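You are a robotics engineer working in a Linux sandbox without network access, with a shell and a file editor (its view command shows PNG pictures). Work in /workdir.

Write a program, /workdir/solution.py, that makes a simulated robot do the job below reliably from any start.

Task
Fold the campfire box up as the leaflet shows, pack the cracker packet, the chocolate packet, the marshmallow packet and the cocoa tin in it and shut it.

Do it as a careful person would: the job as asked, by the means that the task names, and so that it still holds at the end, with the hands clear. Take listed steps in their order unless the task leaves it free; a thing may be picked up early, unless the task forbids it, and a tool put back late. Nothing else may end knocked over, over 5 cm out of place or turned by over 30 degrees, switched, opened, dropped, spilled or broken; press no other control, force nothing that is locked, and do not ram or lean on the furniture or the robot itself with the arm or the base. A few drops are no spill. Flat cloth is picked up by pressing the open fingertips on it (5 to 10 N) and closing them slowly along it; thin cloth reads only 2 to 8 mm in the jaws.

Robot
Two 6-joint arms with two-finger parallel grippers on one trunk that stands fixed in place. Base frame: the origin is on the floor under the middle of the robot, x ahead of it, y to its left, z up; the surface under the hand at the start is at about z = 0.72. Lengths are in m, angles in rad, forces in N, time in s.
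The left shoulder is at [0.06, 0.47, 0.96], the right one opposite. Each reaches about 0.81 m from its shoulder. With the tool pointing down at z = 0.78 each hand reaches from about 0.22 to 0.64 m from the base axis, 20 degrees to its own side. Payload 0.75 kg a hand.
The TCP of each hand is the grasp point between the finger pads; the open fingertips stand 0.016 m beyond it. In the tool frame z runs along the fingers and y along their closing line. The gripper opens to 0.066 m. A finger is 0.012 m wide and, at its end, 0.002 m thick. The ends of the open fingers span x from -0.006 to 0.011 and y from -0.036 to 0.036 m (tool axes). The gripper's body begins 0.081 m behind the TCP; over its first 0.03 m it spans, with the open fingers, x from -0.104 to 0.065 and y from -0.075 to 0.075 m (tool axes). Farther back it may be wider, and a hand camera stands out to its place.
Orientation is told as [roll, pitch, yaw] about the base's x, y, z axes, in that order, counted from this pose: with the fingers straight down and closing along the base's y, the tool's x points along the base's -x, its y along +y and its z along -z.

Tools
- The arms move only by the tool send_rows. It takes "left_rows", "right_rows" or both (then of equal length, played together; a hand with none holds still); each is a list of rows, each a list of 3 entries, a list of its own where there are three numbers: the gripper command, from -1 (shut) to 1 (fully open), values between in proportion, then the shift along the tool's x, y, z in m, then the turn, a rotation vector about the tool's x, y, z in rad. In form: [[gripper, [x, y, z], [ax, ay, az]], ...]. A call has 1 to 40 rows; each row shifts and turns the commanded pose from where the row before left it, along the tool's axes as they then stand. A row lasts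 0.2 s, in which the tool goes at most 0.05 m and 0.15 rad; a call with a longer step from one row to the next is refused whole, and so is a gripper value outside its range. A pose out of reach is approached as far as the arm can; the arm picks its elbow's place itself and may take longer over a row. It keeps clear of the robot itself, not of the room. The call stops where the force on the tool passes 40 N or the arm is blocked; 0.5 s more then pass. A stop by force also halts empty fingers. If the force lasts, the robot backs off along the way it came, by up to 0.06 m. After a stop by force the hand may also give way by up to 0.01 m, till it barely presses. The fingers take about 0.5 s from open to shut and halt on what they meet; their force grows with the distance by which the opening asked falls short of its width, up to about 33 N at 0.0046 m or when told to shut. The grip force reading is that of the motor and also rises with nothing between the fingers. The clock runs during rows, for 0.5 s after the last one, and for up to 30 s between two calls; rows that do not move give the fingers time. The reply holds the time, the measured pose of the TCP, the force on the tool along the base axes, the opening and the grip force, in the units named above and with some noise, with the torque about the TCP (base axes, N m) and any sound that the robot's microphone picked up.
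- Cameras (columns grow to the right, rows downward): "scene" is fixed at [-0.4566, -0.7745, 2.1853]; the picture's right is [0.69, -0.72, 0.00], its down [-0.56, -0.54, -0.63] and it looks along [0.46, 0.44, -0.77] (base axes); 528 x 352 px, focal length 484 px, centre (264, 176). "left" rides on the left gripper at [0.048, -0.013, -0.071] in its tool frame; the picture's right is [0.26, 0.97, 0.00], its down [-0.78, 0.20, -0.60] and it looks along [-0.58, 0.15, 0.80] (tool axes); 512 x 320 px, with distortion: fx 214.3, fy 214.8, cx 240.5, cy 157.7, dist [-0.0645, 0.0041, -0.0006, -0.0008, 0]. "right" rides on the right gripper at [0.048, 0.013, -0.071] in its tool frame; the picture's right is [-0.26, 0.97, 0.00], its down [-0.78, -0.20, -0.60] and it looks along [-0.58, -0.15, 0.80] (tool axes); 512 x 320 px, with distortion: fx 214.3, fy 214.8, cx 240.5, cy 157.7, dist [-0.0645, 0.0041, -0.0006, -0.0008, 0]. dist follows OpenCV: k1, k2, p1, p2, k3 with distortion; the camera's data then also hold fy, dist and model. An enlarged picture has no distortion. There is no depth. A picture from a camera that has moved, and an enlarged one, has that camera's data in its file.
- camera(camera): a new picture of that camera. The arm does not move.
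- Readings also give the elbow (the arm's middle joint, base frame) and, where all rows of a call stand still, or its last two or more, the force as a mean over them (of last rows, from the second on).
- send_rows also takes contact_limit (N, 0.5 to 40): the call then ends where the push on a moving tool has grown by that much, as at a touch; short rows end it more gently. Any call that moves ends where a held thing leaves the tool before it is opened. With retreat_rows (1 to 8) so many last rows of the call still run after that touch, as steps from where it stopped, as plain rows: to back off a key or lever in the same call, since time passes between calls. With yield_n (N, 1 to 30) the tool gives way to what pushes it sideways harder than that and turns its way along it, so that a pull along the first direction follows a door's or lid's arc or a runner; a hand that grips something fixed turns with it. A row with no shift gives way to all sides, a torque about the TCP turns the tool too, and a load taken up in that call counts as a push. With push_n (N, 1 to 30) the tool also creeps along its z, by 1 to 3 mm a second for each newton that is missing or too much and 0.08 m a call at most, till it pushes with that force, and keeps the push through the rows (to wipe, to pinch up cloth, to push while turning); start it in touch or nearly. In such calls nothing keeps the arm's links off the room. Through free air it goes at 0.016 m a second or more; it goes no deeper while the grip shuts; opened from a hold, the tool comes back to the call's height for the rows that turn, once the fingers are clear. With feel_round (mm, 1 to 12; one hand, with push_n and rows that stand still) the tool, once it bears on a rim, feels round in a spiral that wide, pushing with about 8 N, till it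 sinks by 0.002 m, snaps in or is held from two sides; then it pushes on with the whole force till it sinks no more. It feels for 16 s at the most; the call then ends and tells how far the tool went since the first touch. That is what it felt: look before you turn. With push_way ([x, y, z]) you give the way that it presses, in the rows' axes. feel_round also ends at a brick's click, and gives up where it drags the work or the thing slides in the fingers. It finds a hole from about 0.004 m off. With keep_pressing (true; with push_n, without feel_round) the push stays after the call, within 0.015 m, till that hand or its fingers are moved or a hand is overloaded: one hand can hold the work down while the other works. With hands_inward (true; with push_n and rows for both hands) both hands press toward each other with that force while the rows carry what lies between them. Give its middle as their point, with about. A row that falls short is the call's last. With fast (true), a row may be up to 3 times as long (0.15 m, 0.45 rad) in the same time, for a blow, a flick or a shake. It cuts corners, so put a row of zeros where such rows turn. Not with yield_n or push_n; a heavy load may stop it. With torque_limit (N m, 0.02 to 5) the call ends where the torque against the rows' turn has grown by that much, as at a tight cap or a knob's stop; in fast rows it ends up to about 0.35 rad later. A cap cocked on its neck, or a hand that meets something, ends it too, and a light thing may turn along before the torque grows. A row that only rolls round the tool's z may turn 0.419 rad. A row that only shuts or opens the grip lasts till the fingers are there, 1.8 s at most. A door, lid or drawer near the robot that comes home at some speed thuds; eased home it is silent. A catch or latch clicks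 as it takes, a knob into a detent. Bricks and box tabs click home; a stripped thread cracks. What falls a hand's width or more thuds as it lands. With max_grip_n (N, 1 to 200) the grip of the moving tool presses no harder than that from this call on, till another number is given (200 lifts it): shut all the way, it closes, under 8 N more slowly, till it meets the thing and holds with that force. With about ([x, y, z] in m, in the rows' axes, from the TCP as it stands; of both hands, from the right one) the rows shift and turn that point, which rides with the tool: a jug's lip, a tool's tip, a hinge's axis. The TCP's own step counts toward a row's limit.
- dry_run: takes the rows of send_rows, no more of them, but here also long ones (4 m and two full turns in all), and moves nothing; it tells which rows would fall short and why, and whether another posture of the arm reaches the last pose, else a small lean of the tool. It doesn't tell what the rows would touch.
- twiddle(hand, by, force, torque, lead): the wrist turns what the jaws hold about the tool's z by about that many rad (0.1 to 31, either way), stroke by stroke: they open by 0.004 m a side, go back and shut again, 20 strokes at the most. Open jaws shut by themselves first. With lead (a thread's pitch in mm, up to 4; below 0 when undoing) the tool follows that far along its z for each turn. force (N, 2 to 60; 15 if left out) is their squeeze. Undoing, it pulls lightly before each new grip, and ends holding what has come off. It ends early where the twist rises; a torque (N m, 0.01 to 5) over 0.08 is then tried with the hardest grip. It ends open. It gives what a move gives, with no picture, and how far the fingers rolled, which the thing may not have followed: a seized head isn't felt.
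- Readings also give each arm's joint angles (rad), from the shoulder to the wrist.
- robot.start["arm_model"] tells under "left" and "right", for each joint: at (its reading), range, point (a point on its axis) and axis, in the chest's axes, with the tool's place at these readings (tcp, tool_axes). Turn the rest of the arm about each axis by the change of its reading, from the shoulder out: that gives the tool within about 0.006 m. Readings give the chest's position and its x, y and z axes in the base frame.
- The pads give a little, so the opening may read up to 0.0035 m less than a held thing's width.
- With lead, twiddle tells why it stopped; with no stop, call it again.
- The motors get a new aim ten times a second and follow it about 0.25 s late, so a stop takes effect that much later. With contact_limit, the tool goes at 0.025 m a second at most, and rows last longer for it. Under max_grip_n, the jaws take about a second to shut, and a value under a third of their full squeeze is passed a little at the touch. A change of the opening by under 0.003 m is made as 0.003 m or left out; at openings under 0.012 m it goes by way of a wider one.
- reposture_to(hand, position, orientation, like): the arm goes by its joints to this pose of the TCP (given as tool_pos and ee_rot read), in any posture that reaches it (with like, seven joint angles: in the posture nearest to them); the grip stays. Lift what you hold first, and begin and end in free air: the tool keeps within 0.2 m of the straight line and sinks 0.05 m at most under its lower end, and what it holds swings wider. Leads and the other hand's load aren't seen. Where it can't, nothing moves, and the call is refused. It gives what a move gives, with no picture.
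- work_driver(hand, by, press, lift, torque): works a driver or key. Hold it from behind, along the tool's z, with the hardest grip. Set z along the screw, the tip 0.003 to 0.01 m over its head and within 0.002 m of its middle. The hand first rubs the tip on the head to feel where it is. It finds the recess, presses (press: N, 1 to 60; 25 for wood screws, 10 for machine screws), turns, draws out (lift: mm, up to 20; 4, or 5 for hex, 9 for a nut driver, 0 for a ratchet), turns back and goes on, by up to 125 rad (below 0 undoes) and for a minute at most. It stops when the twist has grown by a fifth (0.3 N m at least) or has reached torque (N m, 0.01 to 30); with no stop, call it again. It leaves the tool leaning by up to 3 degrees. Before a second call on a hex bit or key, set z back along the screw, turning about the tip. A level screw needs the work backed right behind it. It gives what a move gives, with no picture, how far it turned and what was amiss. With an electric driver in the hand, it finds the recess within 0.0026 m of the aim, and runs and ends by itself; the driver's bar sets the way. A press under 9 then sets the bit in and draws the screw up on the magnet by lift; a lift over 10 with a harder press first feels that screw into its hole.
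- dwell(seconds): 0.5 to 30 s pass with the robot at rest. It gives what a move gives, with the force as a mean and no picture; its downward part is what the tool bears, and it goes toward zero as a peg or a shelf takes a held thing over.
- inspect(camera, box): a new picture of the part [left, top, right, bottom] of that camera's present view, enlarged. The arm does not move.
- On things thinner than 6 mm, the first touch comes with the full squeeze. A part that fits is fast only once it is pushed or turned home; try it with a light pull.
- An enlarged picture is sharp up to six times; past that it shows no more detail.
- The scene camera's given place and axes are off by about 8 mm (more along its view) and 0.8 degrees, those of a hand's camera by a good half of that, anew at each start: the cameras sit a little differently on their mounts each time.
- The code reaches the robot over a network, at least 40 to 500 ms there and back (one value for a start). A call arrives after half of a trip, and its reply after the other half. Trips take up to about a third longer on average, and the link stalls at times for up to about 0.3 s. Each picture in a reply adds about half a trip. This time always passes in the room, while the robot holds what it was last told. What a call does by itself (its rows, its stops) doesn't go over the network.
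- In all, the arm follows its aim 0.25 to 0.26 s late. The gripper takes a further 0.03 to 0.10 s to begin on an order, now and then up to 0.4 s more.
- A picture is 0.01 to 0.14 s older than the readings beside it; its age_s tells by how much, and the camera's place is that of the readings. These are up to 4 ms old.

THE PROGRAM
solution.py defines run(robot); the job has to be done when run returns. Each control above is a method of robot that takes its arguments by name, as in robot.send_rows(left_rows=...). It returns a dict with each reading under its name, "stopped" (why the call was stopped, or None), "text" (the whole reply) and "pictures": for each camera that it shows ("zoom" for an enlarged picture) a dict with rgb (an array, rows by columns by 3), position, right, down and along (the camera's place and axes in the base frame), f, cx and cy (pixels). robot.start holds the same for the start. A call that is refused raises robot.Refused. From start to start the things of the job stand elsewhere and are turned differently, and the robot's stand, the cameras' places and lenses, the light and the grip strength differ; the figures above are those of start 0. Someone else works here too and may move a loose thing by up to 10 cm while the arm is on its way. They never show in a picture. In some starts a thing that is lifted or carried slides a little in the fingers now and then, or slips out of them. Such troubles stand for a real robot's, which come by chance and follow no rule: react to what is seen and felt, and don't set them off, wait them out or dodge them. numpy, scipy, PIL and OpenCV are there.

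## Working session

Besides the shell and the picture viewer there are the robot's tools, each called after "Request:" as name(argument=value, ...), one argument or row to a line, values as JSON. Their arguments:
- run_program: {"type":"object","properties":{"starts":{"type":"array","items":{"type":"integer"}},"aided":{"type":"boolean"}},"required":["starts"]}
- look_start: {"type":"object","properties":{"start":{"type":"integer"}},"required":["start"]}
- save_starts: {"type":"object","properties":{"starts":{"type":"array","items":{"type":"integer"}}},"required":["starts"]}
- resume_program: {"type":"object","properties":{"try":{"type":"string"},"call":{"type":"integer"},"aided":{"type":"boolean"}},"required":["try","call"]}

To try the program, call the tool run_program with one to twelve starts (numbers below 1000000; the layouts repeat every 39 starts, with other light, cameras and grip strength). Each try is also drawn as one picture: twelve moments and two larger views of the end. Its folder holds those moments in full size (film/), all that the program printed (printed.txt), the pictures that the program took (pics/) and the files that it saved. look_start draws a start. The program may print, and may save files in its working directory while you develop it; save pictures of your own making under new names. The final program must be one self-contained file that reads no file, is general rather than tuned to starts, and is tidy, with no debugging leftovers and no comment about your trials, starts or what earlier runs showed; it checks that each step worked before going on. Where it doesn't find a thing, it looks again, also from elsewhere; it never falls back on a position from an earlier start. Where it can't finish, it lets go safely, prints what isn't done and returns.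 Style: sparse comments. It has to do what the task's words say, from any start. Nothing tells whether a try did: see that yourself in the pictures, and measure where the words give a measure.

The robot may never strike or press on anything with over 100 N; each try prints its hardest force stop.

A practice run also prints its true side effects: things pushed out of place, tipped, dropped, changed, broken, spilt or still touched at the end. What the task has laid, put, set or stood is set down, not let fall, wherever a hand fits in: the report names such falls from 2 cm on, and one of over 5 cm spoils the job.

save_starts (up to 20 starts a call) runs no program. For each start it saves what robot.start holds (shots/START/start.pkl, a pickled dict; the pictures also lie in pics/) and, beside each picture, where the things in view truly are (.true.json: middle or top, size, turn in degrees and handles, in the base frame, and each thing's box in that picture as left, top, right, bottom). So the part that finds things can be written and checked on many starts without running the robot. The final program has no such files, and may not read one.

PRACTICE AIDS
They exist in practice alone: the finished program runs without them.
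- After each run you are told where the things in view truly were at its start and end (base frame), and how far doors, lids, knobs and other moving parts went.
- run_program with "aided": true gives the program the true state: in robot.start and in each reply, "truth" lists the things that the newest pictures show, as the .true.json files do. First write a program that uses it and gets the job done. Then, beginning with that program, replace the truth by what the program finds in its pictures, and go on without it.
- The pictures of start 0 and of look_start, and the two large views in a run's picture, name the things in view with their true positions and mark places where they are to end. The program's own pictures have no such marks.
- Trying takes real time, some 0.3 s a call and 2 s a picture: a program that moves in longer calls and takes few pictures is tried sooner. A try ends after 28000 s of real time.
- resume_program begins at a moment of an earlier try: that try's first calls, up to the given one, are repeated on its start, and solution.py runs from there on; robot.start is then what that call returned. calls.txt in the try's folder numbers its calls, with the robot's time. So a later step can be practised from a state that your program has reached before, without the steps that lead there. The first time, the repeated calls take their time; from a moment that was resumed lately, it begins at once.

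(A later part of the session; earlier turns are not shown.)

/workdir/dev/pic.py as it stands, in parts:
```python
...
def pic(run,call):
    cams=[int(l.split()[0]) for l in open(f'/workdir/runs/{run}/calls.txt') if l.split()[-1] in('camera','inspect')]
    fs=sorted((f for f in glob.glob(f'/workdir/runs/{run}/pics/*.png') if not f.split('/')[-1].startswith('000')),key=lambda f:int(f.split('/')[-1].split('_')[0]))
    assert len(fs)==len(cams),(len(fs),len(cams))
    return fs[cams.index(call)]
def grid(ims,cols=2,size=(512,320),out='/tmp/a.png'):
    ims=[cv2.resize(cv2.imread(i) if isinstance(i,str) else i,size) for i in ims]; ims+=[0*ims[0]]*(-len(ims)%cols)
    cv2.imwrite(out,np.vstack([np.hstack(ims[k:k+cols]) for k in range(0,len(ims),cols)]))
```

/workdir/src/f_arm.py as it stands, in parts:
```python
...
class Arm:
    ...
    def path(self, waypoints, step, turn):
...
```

```bash
cd /workdir; cat src/k_pack.py
```

```text
# Each item's x and y in the box (mm), clear of where the wings come down, and the x at which it has most room to go in.
SLOTS = {'cracker packet': (-24.5, 35, -24.5), 'cocoa tin': (54, 36, 59),
         'chocolate packet': (30.5, -26, 30.5), 'marshmallow packet': (-46.5, -31, -52)}
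SQUEEZE = 5


def placed(hold, place, height=0.0):
    return raised(carried(hold, np.zeros(3), place), height)


def holds(item, opening, square):
    """Costs and tool poses on an item at the origin; square ones fit into the box with it."""
    free, x = not square, np.array([1.0, 0, 0])
    offsets = (0, 0.25 * item.length, -0.25 * item.length)[:3 if free and item.length > 0.08 else 1]
    for yaw, lean, roll, skew, along in product(
            range(0, 360, 30 if item.round else 90), range(-40, 41, 10) if free else (0, 7, -7, 14, -14, 21, -21),
            (0, 7, -7, 14, -14, 20, -20) if free and not item.round else (0,), (0, 15, -15) if free and not item.round else (0,), offsets):
        endwise = yaw % 180 > 0 and not item.round
        if endwise and (square or skew or item.length > 0.06):
            continue
        R = rz(rad(yaw + skew)) @ rv(x * rad(roll)) @ tilted(x, lean, -x)
        depth = min(0.011 + abs(cs(roll)[1]) * 0.02, item.height - 0.004 - abs(cs(roll)[1]) * opening / 2000 - abs(cs(lean)[1]) * 0.006)
        if depth > abs(cs(roll)[1]) * item.width / 2 + 0.003 and abs(roll) / 20 + abs(skew) / 30 < 1.25:
            tip = np.array([along, 0, TABLE + item.height - depth]) + R[:, 2] * [1, 1, 0] * 0.004
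            cost = 0.001 * abs(lean) + 0.005 * abs(roll) + 0.003 * abs(skew) + 2 * abs(along) + 0.12 * endwise
            yield cost, rad(yaw), (tip, R, jaws(opening))


class Packer(Folder):
    def __init__(self, robot):
        super().__init__(robot)
        self.stock = {}

    def plan_move(self, name, goals, lift, square):
        """The arm, the hold and the goal that suit each other best."""
        item, start, options = ITEMS[name], self.world[name], []
        floor = self.world.level[name]
        opening = min(66, 1000 * item.width + (8 if self.in_box(name) else 20))
        avoid = self.obstacles(name)
        for cost, yaw, hold in holds(item, opening, square):
            pick = placed(hold, start, floor)
            for arm in self.arms.values():
                if np.linalg.norm(pick[0] - HAND * pick[1][:, 2] - arm.kin.S) > 0.6:
                    continue
                for rank, goal in enumerate(goals):
                    turn = wrap(2 * (goal[2] - start[2] - yaw)) / 2
                    for turn in (turn, turn - np.pi * np.sign(turn)):
                        end = np.r_[goal[:2], start[2] + turn]
                        options.append((cost + 0.005 * abs(turn) + 0.003 * rank, arm, carry(hold, start, end, lift), (arm, hold, end)))

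        def hindrance(choice):
            path = list(carry(choice[1], start, choice[2], lift))
            return crowding(path[2 * self.in_box(name):3 if square else 6], avoid)

        return roomiest(options, hindrance, 0.5)

    def in_box(self, name):
        return self.world.angle('front') > 45 and np.abs(self.off_slot(name, (0, 0))[:2]).max() < 0.085

    def off_slot(self, name, slot):
        box, place = self.world['box'], self.world[name]
        turn = wrap(2 * (place[2] - box[2])) / 2 * (not ITEMS[name].round)
        return np.r_[(np.r_[place[:2], TABLE] - self.world.point(*slot[:2])) @ rz(box[2])[:, :2], turn]

    def refit(self, view, name, drift):
        spread = np.multiply((1, 1, 12 * (not ITEMS[name].round)), drift)
        return self.world.choose(view, name, [lambda: self.world.blur(name, spread)], 0.6)

    def pick(self, name, goals, lift, square):
        world, width = self.world, 1000 * ITEMS[name].width
        for _ in range(5):
            arm, hold, _ = self.plan_move(name, goals, lift, square)
            over = lambda by: raised(placed(hold, world[name], world.level[name]), by)
            self.alone(arm)
            self.travel(arm, *over(0.065), clear=lift + 0.005)
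            view = self.look(arm)
            if not (self.in_box(name) and self.refit(view, name, 0.004) or world.find(view, name)):
                self.locate(name)
                continue
            chosen, hold, goal = self.plan_move(name, goals, lift, square)
            here, there = arm.pose(), over(0.065)
            if chosen is not arm or np.linalg.norm(there[0] - here[0]) > 0.02:
                continue
            if np.linalg.norm(rotvec(here[1].T @ there[1])) > 0.3:
                self.travel(arm, *there, clear=lift + 0.005)
            self.go({arm: [over(0.055), over(0.03)]}, 0.012, max_grip_n=200)
            if not self.refit(self.look(arm), name, 0.003):
                continue
            with suppress(Stopped):
                self.trace({arm: [over(by) for by in (0.025, 0.017, 0.009, 0)]})
                self.grip(arm, 0, SQUEEZE)
                if width - 5 < arm.opening < min(width + 9, 64):
                    return arm, (*hold[:2], -1), goal
            self.release(arm)
        raise Failed(f'cannot take the {name}')

    def release(self, arm):
        with suppress(Slipped):
            self.grip(arm, arm.opening + 5.5)
        p, R = arm.pose()
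        self.trace({arm: [(p + UP * by, R, None) for by in (0.01, 0.025, 0.06)]})

    def move(self, name, goals, slot=None):
        """Carries an item to one of the goals, or to its slot in the box, and sets it down."""
        world = self.world
        lift = 0.068 if world.angle(SIDES[0]) > 45 else 0.04
        arm, hold, goal = self.pick(name, goals, lift, bool(slot))
        start, box, floor = world[name], world['box'], world.level[name]
        try:
            self.go({arm: [placed(hold, start, lift)]}, 0.012)
            self.go({arm: [placed(hold, place, lift) for place in np.linspace(start, goal, 7)]}, 0.03)
            if not slot:
                way, floor = [(goal, 0.01)], 0
            elif self.box_below(arm, ITEMS[name].solid.points * 1.1 @ rz(goal[2]).T + np.r_[goal[:2], TABLE + lift]):
                floor = CARD
                entry, goal = (np.r_[world.point(x, slot[1])[:2], goal[2] + world['box'][2] - box[2]] for x in slot[::-2])
                way = [(entry, height) for height in (0.063, 0.052, 0.038, 0.02, 0.006)] + [(goal, 0.003)]
            else:
                self.go({arm: [placed(hold, place, lift) for place in np.linspace(goal, start, 7)]}, 0.03)
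                way, goal = [(start, 0.02), (start, 0.008)], start
            self.trace({arm: [placed(hold, place, floor + height) for place, height in way + [(goal, 0)]]}, 0.005, False)
            world.guess(name, goal, [0.002, 0.002, 0.03 * (not ITEMS[name].round)])
            world.level[name] = floor
        except Failed as trouble:
            while not isinstance(trouble, Slipped) and arm.force[2] < 9 and arm.pose(arm.aim)[0][2] > hold[0][2] + 0.002:
                self.go({arm: [(arm.pose(arm.aim)[0] - UP * 0.005,)]})
            world.guess(name, np.r_[arm.pose()[0][:2], goal[2]], 0.02)
        self.release(arm)
        self.stock.pop(name, None)
        if self.in_box(name):
            self.box_below(arm)
        view = self.look(arm)
        if name not in self.take_stock(view) and not world.find(view, name):
            self.locate(name)

    def take_stock(self, view):
        """Notes how far off their slots the items lie that show in the box, and gives their names."""
        seen = [name for name in SLOTS if self.in_box(name) and self.refit(view, name, 0.003)]
        self.stock.update({name: self.off_slot(name, SLOTS[name]) for name in seen})
        return seen

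    def box_below(self, arm, *held):
        view = self.look(arm)
        view.mask(held, self.world.camera(view))
        return self.world.follow(view, 0.003) or self.world.follow(self.overview(self.world.point(0, 75), 0.3), 0.003)

    def clear_away(self, name, keep_off):
        """Moves an item to a free part of the table that the arms reach well, unless it lies in such a part."""
        world, item = self.world, ITEMS[name]
        others = cKDTree(self.obstacles(name)[:, :2])
        outline = lambda place: item.solid.points[::3, :2] @ rz(place[2])[:2, :2].T + place[:2]
        room = lambda place: min((tree.query(outline(place))[0] - margin).min() for tree, margin in keep_off)
        start, options = world[name], []
        if room(start) >= 0:
            return
        for x, y, yaw in product(np.arange(0.3, 0.57, 0.02), np.arange(0.4, 0.54, 0.015) * np.sign(start[1]), (0, 0.7, -0.7)):
            place = np.array([x, y, yaw])
            points = outline(place)
            if ((points > world.table[0] + 0.025) & (points < world.table[1] - 0.025)).all():
                spare = min(room(place), others.query(points)[0].min() - 0.04, 0)
                options.append((np.hypot(x - 0.42, abs(y) - 0.45) + 0.02 * abs(yaw) - 20 * spare, place))
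        options.sort(key=lambda option: option[0])
        self.move(name, [next(place for _, place in options if place[2] == yaw) for yaw in (0, 0.7, -0.7)])

    def packed(self, name, slack=1):
        off = self.stock.get(name, self.off_slot(name, SLOTS[name]))
        return (np.abs(off) < np.multiply((0.004, 0.007, 0.07), slack)).all()

    def pack(self, name, station):
        world, slot, slack = self.world, SLOTS[name], 1.6 if name in self.stock else 1
        for attempt in range(7):
            if self.packed(name, slack + 0.15 * attempt):
                return
            if attempt and not self.in_box(name):
                self.sighted(None)
                self.shift(station, 2)
            goal = np.r_[world.point(*slot[:2])[:2], world['box'][2]]
            try:
                self.plan_move(name, [goal], 0.068, True)
            except Failed:
                self.locate(name)
                self.clear_away(name, [(cKDTree([world[name][:2]]), 0.07)])
            self.move(name, [goal], slot)
        raise Failed(f'cannot pack the {name}')


def carry(hold, start, goal, lift):
    for t, height in ((0, 0), (0, lift), (0.33, lift), (0.67, lift), (1, lift), (1, 0)):
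        yield placed(hold, start + t * (goal - start), height)
```

```bash
cd /workdir; F='s/ e\[[^]]*\]//g; s/ T[-0-9.]+//; s/ (lbe|rbe|ls|rs|lfe|rfe|lw|rw|lf|llw|rlw|flap|front|top|inner|fw|iw|wt)=[-0-9]+//g'; awk '/CHECKPOINT crease_lid/{p=1} p' runs/083_start10/out.txt | sed -E "$F" | cut -c1-170 | head -44; echo; awk '/CHECKPOINT crease_lid/{p=1} p' runs/083_start21/out.txt | sed -E "$F" | cut -c1-170 | head -30
```

```text
CHECKPOINT crease_lid 1059
NOTE real 20:34:15 clock 2245
#1060 2251 travel:park l[-327 207 230] F[0 -5 2] o66 b[0 0 -0]  
#1061 2257 travel:pick r[286 -330 84] F[-15 -1 0] o66 b[0 0 -0]  
#1063 2263 travel:park r[-96 -570 209] F[5 -2 1] o66 b[0 0 -0]  
  VIEW 1064 scene ok n79 0.84 cracker packet err[-2 0 22] | b[1 -0 -0]
NOTE trouble fill Failed('no pose within reach')
  VIEW 1065 scene ok n318 0.97 | b[1 1 -0]
  VIEW 1066 scene ok n92 0.98 cracker packet err[-1 1 0] | b[2 0 -0]
#1067 2271 travel:pick r[290 -326 84] F[-11 0 1] o66 b[2 0 -0]  
#1069 2277 travel:park r[-96 -570 209] F[5 -2 1] o66 b[2 0 -0]  
  VIEW 1070 scene ok n92 0.98 cracker packet err[-2 2 1] | b[2 -0 -0]
#1071 2284 travel:pick r[289 -325 83] F[-8 -0 2] o66 b[2 -0 -0]  
#1073 2290 travel:park r[-99 -572 210] F[5 -2 1] o66 b[2 -0 -0]  
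  VIEW 1074 scene ok n91 0.97 cracker packet err[-2 3 1] | b[2 -1 -0]
#1075 2296 travel:pick r[289 -326 84] F[-10 -1 3] o66 b[2 -1 -0]  
#1077 2302 travel:park r[-98 -572 207] F[4 -3 0] o66 b[2 -1 -0]  
  VIEW 1078 scene ok n91 0.97 cracker packet err[-3 4 1] | b[3 -1 -0]
#1079 2308 travel:pick r[289 -325 83] F[-11 -1 2] o66 b[3 -1 -0]  
#1081 2314 travel:park r[-95 -572 209] F[5 -2 0] o66 b[3 -1 -0]  
  VIEW 1082 scene ok n92 0.98 cracker packet err[-3 5 1] | b[3 -1 -0]
#1083 2320 travel:pick r[287 -322 81] F[-11 -1 2] o66 b[3 -1 -0]  
#1085 2326 travel:park r[-95 -572 210] F[6 -2 -2] o66 b[3 -1 -0]  
  VIEW 1086 scene ok n90 0.96 cracker packet err[-3 7 1] | b[3 -2 -0]
NOTE trouble fill Failed('cannot take the cracker packet')
  VIEW 1087 scene ok n321 0.98 | b[3 -2 -0]
#1088 2334 travel:pick r[288 -323 82] F[-14 -2 1] o66 b[3 -2 -0]  
#1090 2341 travel:park r[-96 -571 210] F[5 -3 1] o66 b[3 -2 -0]  
  VIEW 1091 scene ok n92 0.98 cracker packet err[-4 7 1] | b[4 -2 -0]
#1092 2348 travel:pick r[288 -321 83] F[-11 -1 1] o66 b[4 -2 -0]  
#1094 2354 travel:park r[-97 -571 210] F[6 -1 1] o66 b[4 -2 -0]  
  VIEW 1095 scene ok n90 0.96 cracker packet err[-4 8 1] | b[4 -3 -0]
#1096 2361 travel:pick r[287 -323 82] F[-14 -1 1] o66 b[4 -3 -0]  
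#1098 2368 travel:park r[-95 -571 210] F[5 -2 1] o66 b[4 -3 -0]  
  VIEW 1099 scene ok n92 0.98 cracker packet err[-4 9 1] | b[4 -3 -1]
#1100 2374 travel:pick r[288 -321 82] F[-15 -1 2] o66 b[4 -3 -1]  
#1102 2381 travel:park r[-95 -572 209] F[5 -2 1] o66 b[4 -3 -1]  
  VIEW 1103 scene ok n90 0.96 cracker packet err[-4 10 1] | b[4 -3 -1]
#1104 2388 travel:pick r[288 -321 83] F[1 0 1] o66 b[4 -3 -1]  
#1106 2395 travel:park r[-98 -572 211] F[5 -2 1] o66 b[4 -3 -1]  
  VIEW 1107 scene ok n81 0.86 cracker packet err[-16 20 1] | b[4 -3 -1]
NOTE trouble fill Failed('cannot take the cracker packet')
  VIEW 1108 scene ok n321 0.98 | b[4 -4 -1]
#1109 2402 travel:pick r[274 -310 83] F[-13 -1 1] o66 b[4 -4 -1]  

CHECKPOINT crease_lid 1029
NOTE real 20:30:05 clock 2080
#1030 2088 travel:park l[-95 595 207] F[7 3 1] o66 b[2 -2 -0]  
#1031 2094 travel:pick r[283 -355 83] F[-13 -1 1] o66 b[2 -2 -0]  
  VIEW 1032 right ok n56 1.00 cracker packet err[-1 3 1] | b[2 -2 -0]
#1033 2096 pick r[282 -354 43] F[-5 0 4] o66 b[2 -2 -0]  
  VIEW 1034 right ok n66 0.99 cracker packet err[-1 4 1] | b[2 -2 -0]
#1035 2097 trace r[287 -354 43] F[-12 -2 2] o66 b[2 -2 -0]  
#1036 2098 trace r[283 -354 32] F[-0 1 2] o66 b[2 -2 -0]  
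#1037 2099 trace r[287 -353 28] F[-13 -2 3] o66 b[2 -2 -0]  
#1038 2100 trace r[285 -356 15] F[1 1 2] o66 b[2 -2 -0]  
#1039 grip o52.7 S6 Fz2 b[2 -2 -0]  
#1040 2104 move r[287 -355 84] F[4 1 -6] o53 b[2 -2 -0]  
#1041 2108 move r[-26 37 84] F[-6 -9 -0] o52 b[-88 39 -9]  
  VIEW 1042 right BAD n0 0.00 | b[-88 39 -9]
  VIEW 1042 right ok n23 0.88 | b[-90 4 -4]
#1043 2110 trace r[-25 35 82] F[-6 -14 1] o52 b[-90 4 -4]  
#1044 2111 trace r[-25 34 70] F[-5 -12 3] o53 b[-90 4 -4]  
#1045 2112 trace r[-24 36 62] F[-5 -11 5] o53 b[-86 4 -3 t2]  
#1046 2113 trace r[-22 38 47] F[-2 -1 10] o53 b[-80 4 -2]  
#1047 2114 trace r[-20 38 31] F[1 3 9] o53 b[-80 5 -1]  
#1048 2115 trace r[-22 36 29] F[5 14 -0] o53 b[-80 4 -1]  
#1049 2116 trace r[-22 35 26] F[4 12 6] o53 b[-80 4 -1]  
#1050 grip o58.7 S0 Fz1 b[-80 4 -1]  
#1051 2119 trace r[-23 34 35] F[4 11 -4] o59 b[-80 4 -1]  
#1052 2120 trace r[-22 37 53] F[2 3 -5] o59 b[-80 4 -1]  
#1053 2122 trace r[-22 36 86] F[1 3 -4] o59 b[-80 4 -1]  
  VIEW 1054 right BAD n24 0.77 | b[-80 4 -1]
  VIEW 1054 right BAD n24 0.77 | b[-80 4 -1]
  VIEW 1055 scene BAD n10 0.08 | b[-80 4 -1]
```

```bash
cd /workdir; F='s/ e\[[^]]*\]//g; s/ T[-0-9.]+//; s/ (lbe|rbe|ls|rs|lfe|rfe|lw|rw|lf|llw|rlw|flap)=[-0-9]+//g'; sed -n '690,775p' runs/083_start11/out.txt | sed -E "$F" | cut -c1-150
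```

```text
#679 1432 seat_tabs r A[-29.2 28.2 0.1] B[3.9 28.3] o33.1 S3 F[2 -1 10] fw=90 iw=36 wt=98 b[-6 -5 0]  
#681 1434 bear_down l[1 27 7] F[-1 1 3] o0 fw=90 iw=47 wt=98 b[-6 -4 0]  
#682 1435 bear_down l[1 27 7] F[-5 6 9] o0 fw=90 iw=47 wt=98 b[-6 -4 0]  
#683 1436 bear_down l[1 26 7] F[-6 7 11] o0 fw=90 iw=47 wt=98 b[-5 -4 0]  
#684 1437 bear_down l[2 25 6] F[-8 8 15] o0 fw=90 iw=47 wt=98 b[-5 -5 0]  
#684 grip A[-23.5 26.2] B[3.5 26.3] o27.0 S5 Fz1 fw=90 iw=47 wt=98 b[-5 -5 0] ERR stopped in row 1 (right hand): the held thing left the tool; the com
#685 1438 seat_tabs r A[-22.9 22.9 -0.5] B[3.7 22.6] o26.6 S4 F[1 -1 7] fw=90 iw=51 wt=98 b[-5 -5 0]  
#686 grip A[-21.5 22.3] B[3.3 22.2] o24.8 S6 Fz7 fw=90 iw=54 wt=98 b[-5 -5 0]  
#688 1441 bear_down l[3 23 7] F[1 -0 1] o0 fw=90 iw=59 wt=97 b[-5 -5 0] ERR stopped in row 1 (right hand): the held thing left the tool; the commanded
#688 1441 seat_tabs r A[-19.6 18.7 -0.2] B[4.2 18.6] o23.8 S3 F[0 0 -1] fw=90 iw=59 wt=97 b[-5 -5 0] ERR stopped in row 1 (right hand): the held thing
#689 grip A[-19.6 18.7] B[4.2 18.6] o23.8 S3 Fz1 fw=90 iw=59 wt=97 b[-5 -5 0]  
#690 1444 seat_tabs r A[-20.6 16.0 -0.9] B[1.7 15.7] o22.3 S21 F[5 2 12] fw=89 iw=63 wt=96 b[-4 -2 0]  
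#691 grip A[-20.1 16.1] B[1.9 15.8] o22.0 S24 Fz10 fw=89 iw=64 wt=96 b[-4 -2 0]  
#692 1448 draw r A[-15.9 23.0 -0.1] B[2.5 23.0] o18.4 S21 F[-5 -8 -8] bw=2 fw=89 iw=81 wt=84 b[-6 -4 -1 t2]  
#693 grip A[-15.5 23.3] B[2.5 23.3] o18.0 S21 Fz-7 bw=2 fw=89 iw=82 wt=83 b[-6 -4 -1 t2]  
#694 1450 draw r A[-11.6 34.1 -0.2] B[2.1 34.0] o13.7 S26 F[-8 -10 -10] bw=6 fw=89 iw=98 wt=74 b[-6 -5 -1 t6]  
#695 grip A[-11.2 34.5] B[2.1 34.4] o13.3 S26 Fz-9 bw=6 fw=89 iw=99 wt=73 b[-5 -5 -1 t6]  
#696 1453 draw r A[-7.4 42.2 -0.2] B[3.0 42.1] o10.4 S24 F[-13 -13 -14] bw=8 fw=90 iw=109 wt=70 b[-6 -7 -2 t9]  
#697 grip A[-7.2 42.3] B[3.2 42.2] o10.4 S24 Fz-14 bw=8 fw=90 iw=109 wt=70 b[-6 -8 -2 t9]  
#698 1455 draw r A[-4.5 42.4 0.3] B[5.9 42.5] o10.4 S24 F[-12 -11 -12] bw=8 fw=90 iw=109 wt=70 b[-8 -10 -2 t9]  
#699 1456 draw r A[-1.3 38.6 0.5] B[8.1 38.7] o9.4 S21 F[-7 -6 -5] bw=5 fw=90 iw=109 wt=72 b[-10 -12 -2 t7]  
#700 1457 draw r A[2.5 34.7 0.5] B[11.5 34.7] o9.0 S20 F[-1 -1 1] bw=3 fw=90 iw=106 wt=74 b[-12 -14 -2 t5]  
#701 1458 draw r A[6.9 25.4 1.0] B[15.5 25.6] o8.6 S19 F[-1 -0 2] bw=1 fw=90 iw=103 wt=77 b[-15 -17 -1 t2]  
#702 1460 draw r A[9.8 16.6 1.0] B[18.4 16.8] o8.6 S19 F[-2 -1 10] fw=90 iw=102 wt=79 b[-16 -19 -1]  
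#703 1462 draw r A[9.0 23.3 -0.3] B[17.6 23.3] o8.6 S19 F[-7 -7 -6] fw=90 iw=102 wt=79 b[-12 -19 0 t1]  
#704 1465 seat_tabs r A[-6.7 95.6 -1.0] B[26.8 95.0] o33.5 S0 F[-3 -4 -4] fw=90 iw=100 wt=78 b[-12 -20 0]  
#705 1466 lift_off l[7 18 40] F[7 -6 -7] o0 fw=90 iw=100 wt=78 b[-12 -20 0]  
#706 1468 travel:park l[7 19 125] F[0 -1 -5] o0 fw=90 iw=100 wt=78 b[-12 -20 0]  
#708 1474 travel:park l[-104 584 211] F[4 2 -0] o0 fw=90 iw=100 wt=78 b[-12 -20 0]  
#709 1476 travel:overlook r[3 -97 130] F[2 0 -4] o34 fw=90 iw=100 wt=78 b[-12 -20 0]  
#711 1482 travel:overlook r[-2 -126 169] F[6 6 -2] o0 fw=90 iw=100 wt=78 b[-12 -20 0]  
NOTE vacant front 298 38 200
NOTE vacant front 298 38 200
  VIEW 712 right ok n72 0.86 front=56 top=36 inner=61 | fw=90 iw=100 wt=78 b[-6 -19 0]
#713 1489 travel:park r A[490.5 209.4 -0.2] B[490.5 209.4] o0.0 S20 F[2 -4 2]  b[-6 -19 0]  
#714 1495 travel:hold l[-3 31 13] F[-4 5 3] o0 fw=90 iw=100 wt=78 b[-6 -19 0]  
#715 1497 hold l[-2 31 6] F[-10 11 27] o0 fw=90 iw=100 wt=79 b[-5 -21 0]  
#716 1502 travel:roll_in r A[27.3 72.7 -44.0] B[74.8 27.0] o65.9 S0 F[2 3 4] fw=90 iw=100 wt=79 b[-5 -21 0]  
  VIEW 717 right BAD n12 0.18 front=56 top=36 inner=61 | fw=90 iw=100 wt=79 b[-5 -21 0]
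  VIEW 717 right BAD n50 0.76 front=56 top=36 inner=61 | fw=90 iw=100 wt=79 b[-5 -21 0]
  VIEW 717 right BAD n50 0.76 front=56 top=36 inner=61 | fw=90 iw=100 wt=79 b[-5 -21 0]
  VIEW 718 scene BAD n181 0.80 front=56 top=36 inner=61 | fw=90 iw=100 wt=79 b[-5 -21 0]
  VIEW 718 scene BAD n179 0.79 front=56 top=36 inner=61 | fw=90 iw=100 wt=79 b[-5 -21 0]
  VIEW 718 scene ok n181 0.80 front=56 top=34 inner=63 | fw=90 iw=100 wt=79 b[-6 -27 0]
#719 1505 trace r A[27.9 72.0 -44.0] B[75.2 26.3] o65.9 S0 F[3 4 2] fw=90 iw=100 wt=79 b[-6 -27 0]  
#720 1507 trace r A[-17.7 71.4 -44.0] B[29.7 25.6] o65.9 S0 F[3 4 3] fw=90 iw=100 wt=79 b[-5 -28 0]  
#721 1508 trace r A[-21.2 72.7 -43.4] B[26.6 27.4] o65.9 S1 F[4 0 -7] fw=90 iw=100 wt=79 b[-5 -28 0]  
#722 1509 trace r A[-22.7 72.9 -42.6] B[25.8 28.3] o65.9 S1 F[10 2 -10] fw=90 iw=100 wt=79 b[-4 -27 0]  
#723 1510 trace r A[-25.1 75.0 -42.0] B[23.8 30.9] o65.9 S1 F[14 1 -12] bw=1 fw=90 iw=100 wt=79 b[-1 -26 1 t1]  
#724 1513 trace r A[-21.9 49.9 -12.0] B[20.7 40.9] o43.6 S1 F[8 4 2] fw=90 iw=100 wt=80 b[6 -21 3]  ['heard: click, click']
#725 1514 trace r A[-24.0 42.7 -7.3] B[20.3 37.0] o44.6 S4 F[15 6 6] fw=90 iw=100 wt=80 b[6 -21 3]  
#726 1515 trace r A[-19.8 37.1 -3.7] B[20.1 34.5] o40.0 S6 F[21 7 8] fw=90 iw=100 wt=80 b[6 -21 3]  
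#727 1516 seat_tabs r A[-19.3 30.4 1.1] B[19.9 31.1] o39.2 S4 F[15 9 5] fw=90 iw=100 wt=80 b[6 -21 3]  
#728 grip A[-15.0 30.0] B[19.6 30.8] o34.6 S6 Fz6 fw=90 iw=100 wt=80 b[7 -20 3]  
#729 1519 seat_tabs r A[-13.7 25.6 1.1] B[19.8 26.3] o33.5 S4 F[4 -2 5] fw=90 iw=100 wt=80 b[7 -20 3]  
#730 grip A[-10.5 23.8] B[19.4 24.4] o29.9 S3 Fz6 fw=90 iw=100 wt=80 b[7 -20 3]  
#731 1521 seat_tabs r A[-9.6 18.7 0.9] B[19.9 19.1] o29.5 S3 F[6 -2 6] fw=90 iw=100 wt=80 b[7 -20 3]  
#732 grip A[-4.7 16.5] B[20.1 17.0] o24.8 S3 Fz5 fw=90 iw=100 wt=80 b[7 -20 3]  
#733 1523 seat_tabs r A[-4.9 13.6 1.1] B[19.9 14.1] o24.8 S4 F[5 -1 6] fw=90 iw=100 wt=80 b[7 -20 3]  
#734 grip A[-5.1 13.3] B[19.7 13.7] o24.8 S3 Fz6 fw=90 iw=100 wt=80 b[7 -20 3]  
#735 1525 seat_tabs r A[-4.6 12.0 1.0] B[19.9 12.4] o24.5 S3 F[4 -3 5] fw=90 iw=100 wt=80 b[7 -20 3]  
#736 grip A[10.0 10.1] B[19.0 10.3] o9.0 S26 Fz11 fw=90 iw=100 wt=81 b[7 -20 3]  
#737 1528 draw r A[14.6 10.3 0.0] B[22.9 10.3] o8.3 S26 F[-9 -11 -8] fw=90 iw=100 wt=81 b[2 -24 0]  
#738 1529 draw r A[14.8 10.3 -0.7] B[23.1 10.2] o8.3 S26 F[-7 -8 -3] fw=90 iw=100 wt=81 b[2 -24 0]  
#739 1530 draw r A[15.2 10.6 -0.5] B[23.5 10.5] o8.3 S26 F[-3 -4 17] fw=90 iw=100 wt=81 b[1 -24 0]  
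#740 1531 draw r A[15.2 10.6 -0.4] B[23.5 10.5] o8.3 S26 F[2 0 20] fw=90 iw=100 wt=81 b[1 -24 0]  
#741 1532 draw r A[15.3 10.7 -0.4] B[23.6 10.6] o8.3 S26 F[-0 -1 23] fw=90 iw=100 wt=81 b[1 -24 0]  
#742 1534 draw r A[15.6 10.6 -0.0] B[23.9 10.6] o8.3 S26 F[-2 -1 -10] fw=90 iw=100 wt=81 b[-0 -25 -1]  
#743 1537 seat_tabs r A[2.9 85.3 0.1] B[37.1 85.4] o34.2 S0 F[-1 -0 -5] fw=90 iw=98 wt=81 b[-0 -25 -1]  
#744 1540 lift_off l[4 26 25] F[6 -6 -7] o0 fw=90 iw=98 wt=81 b[1 -26 -1]  
#745 1546 travel:park l[-99 577 211] F[4 2 -1] o0 fw=90 iw=98 wt=81 b[1 -26 -1]  
#746 1552 travel:overlook r[-1 -127 168] F[3 3 -4] o0 fw=90 iw=98 wt=81 b[1 -26 -1]  
NOTE vacant front 298 2 294
NOTE vacant front 298 2 294
  VIEW 747 right BAD n92 0.76 front=90 top=82 inner=98 | fw=90 iw=98 wt=81 b[1 -26 -1]
  VIEW 747 right BAD n93 0.78 front=90 top=82 inner=98 | fw=90 iw=98 wt=81 b[1 -26 -1]
#748 1559 travel:park r A[498.4 208.7 0.0] B[498.4 208.7] o0.0 S19 F[2 -5 1]  b[1 -26 -1]  
#749 1565 travel:hold l[-3 31 14] F[-5 5 3] o0 fw=90 iw=98 wt=81 b[1 -26 -1]  
#750 1567 hold l[-2 31 6] F[-10 12 29] o0 fw=90 iw=98 wt=81 b[2 -27 -1]  
#751 1572 travel:roll_in r A[27.4 70.9 -43.9] B[74.9 25.2] o65.9 S0 F[3 3 3] fw=90 iw=98 wt=81 b[3 -28 -1]  
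  VIEW 752 right BAD n10 0.15 front=52 top=40 inner=50 | fw=90 iw=98 wt=81 b[3 -28 -1]
  VIEW 752 right ok n74 1.00 front=87 top=48 inner=56 | fw=90 iw=98 wt=81 b[-3 -3 -1]
NOTE trouble lock_front Failed('the box has moved')
#753 grip o65.9 S0 Fz3 fw=90 iw=98 wt=81 b[-3 -3 -1]  
#754 1576 withdraw r[-4 -137 93] F[6 3 -5] o66 fw=90 iw=98 wt=81 b[-3 -3 -1]  
#755 grip o4.3 S0 Fz3 fw=90 iw=98 wt=81 b[-3 -4 -1] ERR stopped in row 1 (left hand): the force on the tool passed its limit at 44 N (the readings are
```

```bash
cd /workdir; cat src/d_fit.py; cat dev/pic.py; python - <<'E'
import cv2,numpy as np,sys
sys.path.insert(0,'dev')
from pic import *
ims=[cv2.imread('/workdir/runs/083_start23/ov/1685_box.png'),cv2.imread('/workdir/runs/083_start21/ov/1042_box.png'),cv2.imread('/workdir/runs/083_start11/ov/712_box.png')]
import glob
f=sorted(glob.glob('/workdir/runs/083_start10/pics/*1062*png')); print(f)
ims.append(cv2.imread(f[0]) if f else ims[0]*0)
ims=[cv2.resize(i,(800,int(800*i.shape[0]/i.shape[1]))) for i in ims]
ims=[np.pad(i,((0,max(0,560-i.shape[0])),(0,0),(0,0)))[:560] if k else i[(i.shape[0]-560)//2:][:560] if i.shape[0]>560 else np.pad(i,((0,560-i.shape[0]),(0,0),(0,0))) for k,i in enumerate(ims)]
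cv2.imwrite('/tmp/a.png',np.vstack([np.hstack(ims[:2]),np.hstack(ims[2:])]))
E
ls runs/083_start10/pics | tail -5
```

```text
def hues(rgb):
    r, g, b = np.moveaxis(rgb + 2, -1, 0)
    return np.log(r / g), np.log(b / g), g


def looks_like(thing, rgb):
    red, blue, level = hues(rgb)
    return (level > 14) & {
        'table': lambda: (blue - red > 0.18) & (blue > -0.05),
        'box': lambda: (level > 32) & (np.abs(red - 0.24) < 0.16) & (np.abs(blue + 0.38) < 0.24),
        'leaflet': lambda: (level > 110) & (np.abs(red) < 0.14) & (np.abs(blue + 0.05) < 0.19) & (blue - red < 0.14),
        'marshmallow packet': lambda: (level > 90) & (np.abs(red) < 0.12) & (np.abs(blue) < 0.16) & (blue - red < 0.18),
        'cracker packet': lambda: (blue < -0.68) & (np.abs(red - 0.27) < 0.2),
        'chocolate packet': lambda: (red > 0.55) & (blue > -0.4),
        'cocoa tin': lambda: (red < -0.1) & (blue < -0.12)}[thing]()


def ahead(profiles, steps):
    return np.roll(profiles, -steps, 1)


def card_edges(rgb):
    """Along each profile: how clearly card gives way to the blue table or the red floor, and whether it is one of these."""
    r, g, b = np.moveaxis(rgb + 2, -1, 0)
    hue, tan = np.stack(hues(rgb)[:2], -1), looks_like('box', rgb) & (r > 45)
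    own = np.median(hue[tan], 0) if tan.sum() > 50 else np.array([0.24, -0.38])
    card = (r > 24) & (np.abs(hue - own) < np.add((0.1, 0.16), 1.5 / r[..., None])).all(-1)
    table, floor = b > 1.08 * r + 2, (hue - own > (0.19, -0.03)).all(-1) & (r > 45)
    blue, red = b - r * np.exp(own[1] - own[0]), r - g * np.exp(own[0])
    rise = sum((ahead(more, 2) - ahead(more, -2)) / (ahead(level, 5) + 30) * ahead(ground, 5)
               for more, level, ground in ((blue, b, table), (red, g, floor)))
    return rise * ahead(card, -6), (card | table | floor) & (np.maximum(r, b) > 50)


def item_edges(rgb):
    """Along each profile: how clearly something else gives way to table or card, and whether it can be told."""
    ground, shown = looks_like('table', rgb) | looks_like('box', rgb), rgb.max(-1) > 1
    rise = np.linalg.norm(ahead(rgb, 2) - ahead(rgb, -2), axis=-1) / (rgb.max(-1) + 30)
    (red, blue, level), clear = hues(rgb), ahead(shown, 6) & ahead(shown, -7)
    shade = (blue > red + 0.04) & (level < 150) | (level < 36) & (red > 0.05) & (red < 0.55) & (blue < -0.1)
    return rise * ahead(ground | shade, 5) * ~ahead(ground, -6) * clear, clear


def fit(view, scene, mean, cov, edges, screens, noise=0.0005):
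    """Moves the state, within its covariance, till the silhouette of scene(state) lies on the picture's edges.

    Returns the state, its covariance, the number of points matched and their share of those in sight."""
    value, axes = np.linalg.eigh(cov)
    root = (axes * np.sqrt(value.clip(0)))[:, value > 1e-10]
    rng = np.random.default_rng(0)
    w, spread = np.zeros(root.shape[1]), np.eye(root.shape[1])
    for stage in range(4):
        camera, solids = scene(mean + root @ w)
        index, normal = silhouette(view, camera, solids, screens)
        if len(index) < 8:
            return mean, cov, 0, 0.0
        points = edge_points(solids)[index]
        uv = view.project(points, camera)
        J = []
        for column in root.T:
            c, s = scene(mean + root @ w + column * 1e-3)
            J.append(((view.project(edge_points(s)[index], c) - uv) * normal).sum(1) * 1e3)
        J = np.array(J).T
        sigma = np.hypot(0.5, noise * view.f / ((points - camera[0]) @ camera[1][:, 2]))
        reach = np.clip(3 * np.sqrt(((J @ spread) * J).sum(1)) + 3 * sigma + 2, 4, 60)
        steps = np.arange(-int(reach.max()) - 4, int(reach.max()) + 4.1, 0.5)
        rise, known = edges(sample(view.rgb, uv[:, None] + steps[:, None] * normal[:, None]))
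        before, after = ahead(rise, -1), ahead(rise, 1)
        strength = rise * (rise > before) * (rise >= after) * (np.abs(steps) < reach[:, None])
        at = steps + 0.25 * ((after - before) / (2 * rise - before - after + 1e-9)).clip(-1, 1)
        best = np.argsort(-strength, 1)[:, :3]
        peaks = np.where(np.take_along_axis(strength, best, 1) > 0.08, np.take_along_axis(at, best, 1), 1e3)
        peaks += (J @ w)[:, None]
        weight = min(1, 25 / len(index))
        if stage < 2:
            for _ in range(7):
                draws = w + rng.standard_normal((500, len(w))) @ np.linalg.cholesky(spread + 1e-9 * np.eye(len(w))).T
                width = np.sqrt(((J @ spread) * J).sum(1) / 2 + 4 * sigma ** 2)
                off = np.abs((draws @ J.T)[..., None] - peaks).min(2) / width
                cost = 6 * weight * (off ** 2 / (1 + off ** 2)).sum(1) + 0.15 * (draws ** 2).sum(1)
                elite = draws[np.argsort(cost)[:50]]
                w, spread = elite.mean(0), 0.25 * spread + 0.75 * np.cov(elite.T)
        for scale in (6, 4, 3, 2, 2):
            target = peaks[np.arange(len(peaks)), np.abs(peaks - (J @ w)[:, None]).argmin(1)]
            off = (target - J @ w) / sigma
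            trust = weight / sigma ** 2 / (1 + (off / scale) ** 2) ** 2
            posterior = np.linalg.inv(np.eye(len(w)) + J.T * trust @ J)
            w = posterior @ J.T @ (trust * target)
        spread = 0.15 * np.eye(len(w)) + posterior if stage == 0 else posterior
    matched = int((np.abs(off) < 2.5).sum())
    sight = (known[:, np.abs(steps) <= 4].mean(1) > 0.6) | (np.abs(off) < 2.5)
    view.trace = uv, normal, index, off, sigma, sight  # dev
    return mean + root @ w, root @ posterior @ root.T, matched, matched / max(1, sight.sum())
import glob,cv2,numpy as np
def pic(run,call):
    cams=[int(l.split()[0]) for l in open(f'/workdir/runs/{run}/calls.txt') if l.split()[-1] in('camera','inspect')]
    fs=sorted((f for f in glob.glob(f'/workdir/runs/{run}/pics/*.png') if not f.split('/')[-1].startswith('000')),key=lambda f:int(f.split('/')[-1].split('_')[0]))
    assert len(fs)==len(cams),(len(fs),len(cams))
    return fs[cams.index(call)]
def grid(ims,cols=2,size=(512,320),out='/tmp/a.png'):
    ims=[cv2.resize(cv2.imread(i) if isinstance(i,str) else i,size) for i in ims]; ims+=[0*ims[0]]*(-len(ims)%cols)
    cv2.imwrite(out,np.vstack([np.hstack(ims[k:k+cols]) for k in range(0,len(ims),cols)]))
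[]
959_left.png
984_left.json
984_left.png
986_left.json
986_left.png
```

View /tmp/a.png

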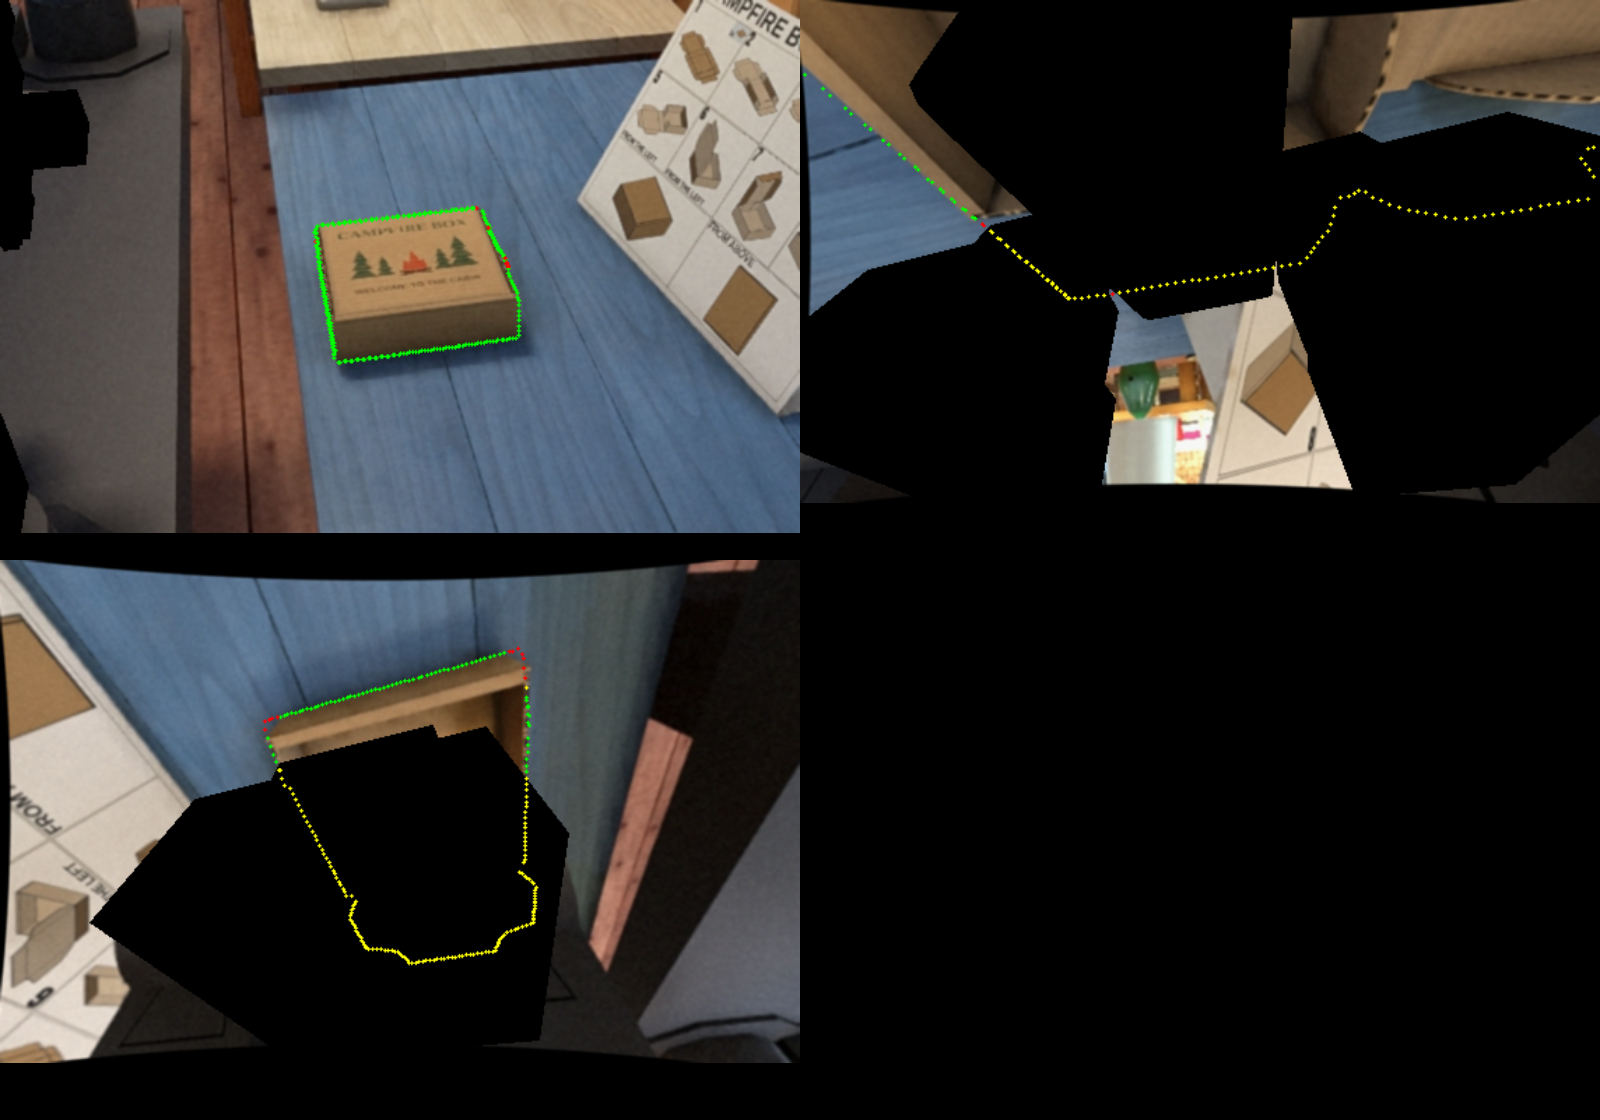

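```bash
cd /workdir; for d in runs/08[123]_*; do echo -n "${d#runs/}: "; grep -h "heard" $d/out.txt | sed -E "s/^(#[0-9]+) ([0-9]+ )?([a-z_:]+).*(wt=[0-9]+).*heard: ([^']*)'.*/\3 \4 \5;/" | cut -c1-60 | tr '\n' ' '; grep -h -B2 "lift_off" $d/out.txt | grep " trace " | tail -1 | grep -o -E "A\[[^]]*\]|F\[[^]]*\]" | tr '\n' ' '; grep -h -B1 "withdraw" $d/out.txt | grep " trace " | tail -1 | cut -c1-60; echo; done 2>&1 | grep -v '^$' | cut -c1-220
```

```text
081_start1: seat_tabs wt=80 click, click; 
081_start27: 
081_start3: latch wt=81 click, click; 
081_start38: 
081_start5: latch wt=80 click, click; F[1 0 4] #998 1917 trace r[1 -61 56] e[3.3 -1.7 4.1] F[1 0 4] o0 bw=8
081_start6: seat_tabs wt=80 click, click; F[-4 -3 3] #1106 2368 trace r[-1 -62 55] e[-1.7 -0.0 -0.0] F[-4 -3 3] o
081_start7: latch wt=82 click, click; F[0 -1 4] #1312 2569 trace r[1 -62 56] e[2.3 -2.7 2.8] F[0 -1 4] o0 bw
081_start9: 
082_start1: latch wt=81 click, click; F[-8 -1 1] #1300 2402 trace r[1 -62 56] e[-0.2 -0.3 -0.3] F[-8 -1 1] o0
082_start12: latch wt=81 click, click; 
082_start14: latch wt=80 click, click; F[-7 1 3] #1579 2995 trace r[-2 -61 54] e[-1.1 0.9 -0.9] F[-7 1 3] o0 
082_start15: latch wt=80 click, click; F[-3 -1 3] #1485 2856 trace r[-1 -62 55] e[-1.5 -0.6 -0.2] F[-3 -1 3] o
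082_start16: latch wt=81 click, click; F[2 -1 4] #1436 2989 trace r[0 -62 55] e[0.0 -1.4 0.5] F[2 -1 4] o0 bw
082_start18: latch wt=81 click, click; #1088 2173 travel:locate l[-144 194 279] e[-1.8 -2.0 -0.6] F F[0 2 2] #1076 2124 trace r[1 -62 55] e[4.2 3.4 -1.1] F[0 2 2] o0 bw=
082_start19: latch wt=81 click, click; #1273 2362 travel:locate l[-127 280 279] e[-0.1 2.1 -1.3] F[ F[-0 -0 3] #1259 2310 trace r[-0 -62 55] e[-0.1 0.1 -0.6] F[-0 -0 3] o0
082_start20: latch wt=81 click, click; F[2 -0 2] #1279 2447 trace r[1 -62 56] e[-1.0 0.0 -1.2] F[2 -0 2] o0 b
082_start27: latch wt=81 click, click; F[7 -4 2] #1282 2720 trace l[-1 -61 56] e[0.9 1.9 -1.0] F[7 -4 2] o0 b
082_start3: latch wt=81 click, click; F[0 -2 3] #1317 2350 trace l[-1 -61 56] e[-1.0 -0.9 -0.6] F[0 -2 3] o0
082_start38: latch wt=81 click, click; #1282 2441 travel:locate r[116 288 280] e[1.1 2.5 -0.2] F[3  F[1 0 2] #1268 2388 trace l[-0 -62 55] e[0.6 1.4 0.0] F[1 0 2] o0 bw=
082_start9: latch wt=81 click, click; F[1 1 2] #1160 2159 trace r[0 -62 55] e[1.5 -0.5 0.4] F[1 1 2] o0 bw=
083_start0: latch wt=81 click, click; F[2 2 3] #1314 2486 trace r[0 -61 55] e[-0.6 0.8 -0.3] F[2 2 3] o0 bw
083_start10: latch wt=81 click, click; 
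083_start11: trace wt=80 click, click; 
083_start17: latch wt=81 click, click; F[0 -0 4] #1196 2297 trace r[1 -61 56] e[0.7 -0.2 -0.5] F[0 -0 4] o0 b
083_start2: latch wt=80 click, click; F[1 1 4] #1365 2532 trace r[0 -61 55] e[0.2 2.3 0.6] F[1 1 4] o0 bw=8
083_start21: latch wt=81 click, click; F[-5 -4 2] #1327 2620 trace r[1 -62 56] e[-0.8 -0.1 0.6] F[-5 -4 2] o0 
083_start22: latch wt=81 click, click; F[-5 -6 3] #1377 2545 trace r[1 -62 55] e[-0.7 -0.2 -2.2] F[-5 -6 3] o0
083_start23: latch wt=81 click, click; F[2 1 3] #1889 3655 trace r[0 -62 55] e[1.2 1.5 -1.7] F[2 1 3] o0 bw=
083_start24: latch wt=80 click, click; F[-2 -1 4] #1521 3188 trace r[-1 -62 54] e[-2.7 0.9 -2.3] F[-2 -1 4] o0
083_start25: latch wt=81 click, click; F[2 1 4] #1020 1947 trace r[0 -62 56] e[0.2 0.7 0.9] F[2 1 4] o0 bw=8
083_start4: draw wt=80 click, click; F[-8 -5 1] #1417 2668 trace r[1 -58 56] e[1.3 -0.6 0.9] F[-8 -5 1] o0 b
083_start8: latch wt=81 click, click; F[2 1 4] #1626 2979 trace r[1 -61 55] e[0.3 -0.5 2.7] F[2 1 4] o0 bw=
```

```bash
cd /workdir; python - <<'E'
import cv2,numpy as np,sys
sys.path.insert(0,'dev')
from pic import *
grid([pic('083_start10',1062),pic('083_start10',1068)],size=(768,480))
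E
cat dev/off.py; cat src/c_view.py | sed -n 1,60p
```

```text
import sys,pickle; sys.path.insert(0,'/workdir/dev')
from S import *
import S
def load(ck):
    job=Job.__new__(Job); n,d=pickle.load(open('/workdir/runs/'+ck,'rb')); job.__dict__.update(d); return job
def sample(image, uv):
    flat = uv.reshape(-1, uv.shape[-2], 2).astype('f4')
    out = cv2.remap(image, flat[..., 0], flat[..., 1], cv2.INTER_LINEAR)
    return out.reshape(uv.shape[:-1] + image.shape[2:])


def corners(box):
    return np.stack(np.meshgrid(*np.transpose(box)), -1).reshape(-1, 3)


class View:
    """A picture without distortion; hand and q tell where a hand's camera was."""

    def __init__(self, picture, gain, hand=None, q=None):
        self.hand, self.q = hand, q
        self.eye = np.array(picture['position'], float)
        self.axes = frame(picture['along'], picture['right'])
        self.f, self.centre = picture['f'], np.array([picture['cx'], picture['cy']], float)
        rgb = np.asarray(picture['rgb'], 'f4')
        if picture.get('dist') is not None:
            matrix = lambda fy: np.array([[self.f, 0, self.centre[0]], [0, fy, self.centre[1]], [0, 0, 1]])
            given = matrix(picture.get('fy', self.f))
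            self.centre = self.centre + (30, 20)
            maps = cv2.initUndistortRectifyMap(given, np.array(picture['dist'], float), None, matrix(self.f),
                                               (rgb.shape[1] + 60, rgb.shape[0] + 40), cv2.CV_32FC1)
            rgb = cv2.remap(rgb, *maps, cv2.INTER_CUBIC)
        self.rgb = (cv2.GaussianBlur(rgb, (0, 0), 0.7) * gain).clip(0, 255 * gain.min()).astype('f4')

    def mask(self, bodies, camera):
        """Blacks out convex bodies, each given by its corners."""
        mask = np.zeros(self.rgb.shape[:2], 'u1')
        for body in bodies:
            cv2.fillConvexPoly(mask, cv2.convexHull(np.int32(self.project(body, camera).clip(-2000, 2000))), 1)
        self.rgb[mask > 0] = 0

    def pixels(self, local):
        return local[..., :2] / np.maximum(local[..., 2:], 1e-3) * self.f + self.centre

    def project(self, points, camera):
        return self.pixels((points - camera[0]) @ camera[1])

    def rays(self, uv, camera):
        return np.concatenate([(uv - self.centre) / self.f, np.ones(uv.shape[:-1] + (1,))], -1) @ camera[1].T

    def inside(self, uv, border=3):
        return ((uv > border) & (uv < np.array(self.rgb.shape[1::-1]) - border)).all(-1)


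def covered(solids, eye, rays, within=np.inf):
    return np.any([np.zeros(len(rays))] + [solid.hit((eye - p) @ R, rays @ R, within) for solid, p, R in solids], 0)


def silhouette(view, camera, solids, screens):
    """Which edge points of the solids stand against the background, and their outward normals in the picture."""
    rim = np.concatenate([solid.rim((camera[0] - p) @ R) for solid, p, R in solids])
    points = edge_points(solids)
    tangents = np.vstack([solid.tangents @ R.T for solid, _, R in solids])
    outward = np.vstack([(solid.face1 + solid.face2) @ R.T for solid, _, R in solids])
    uv = view.project(points, camera)
    along = view.project(points + tangents * 1e-3, camera) - uv
```

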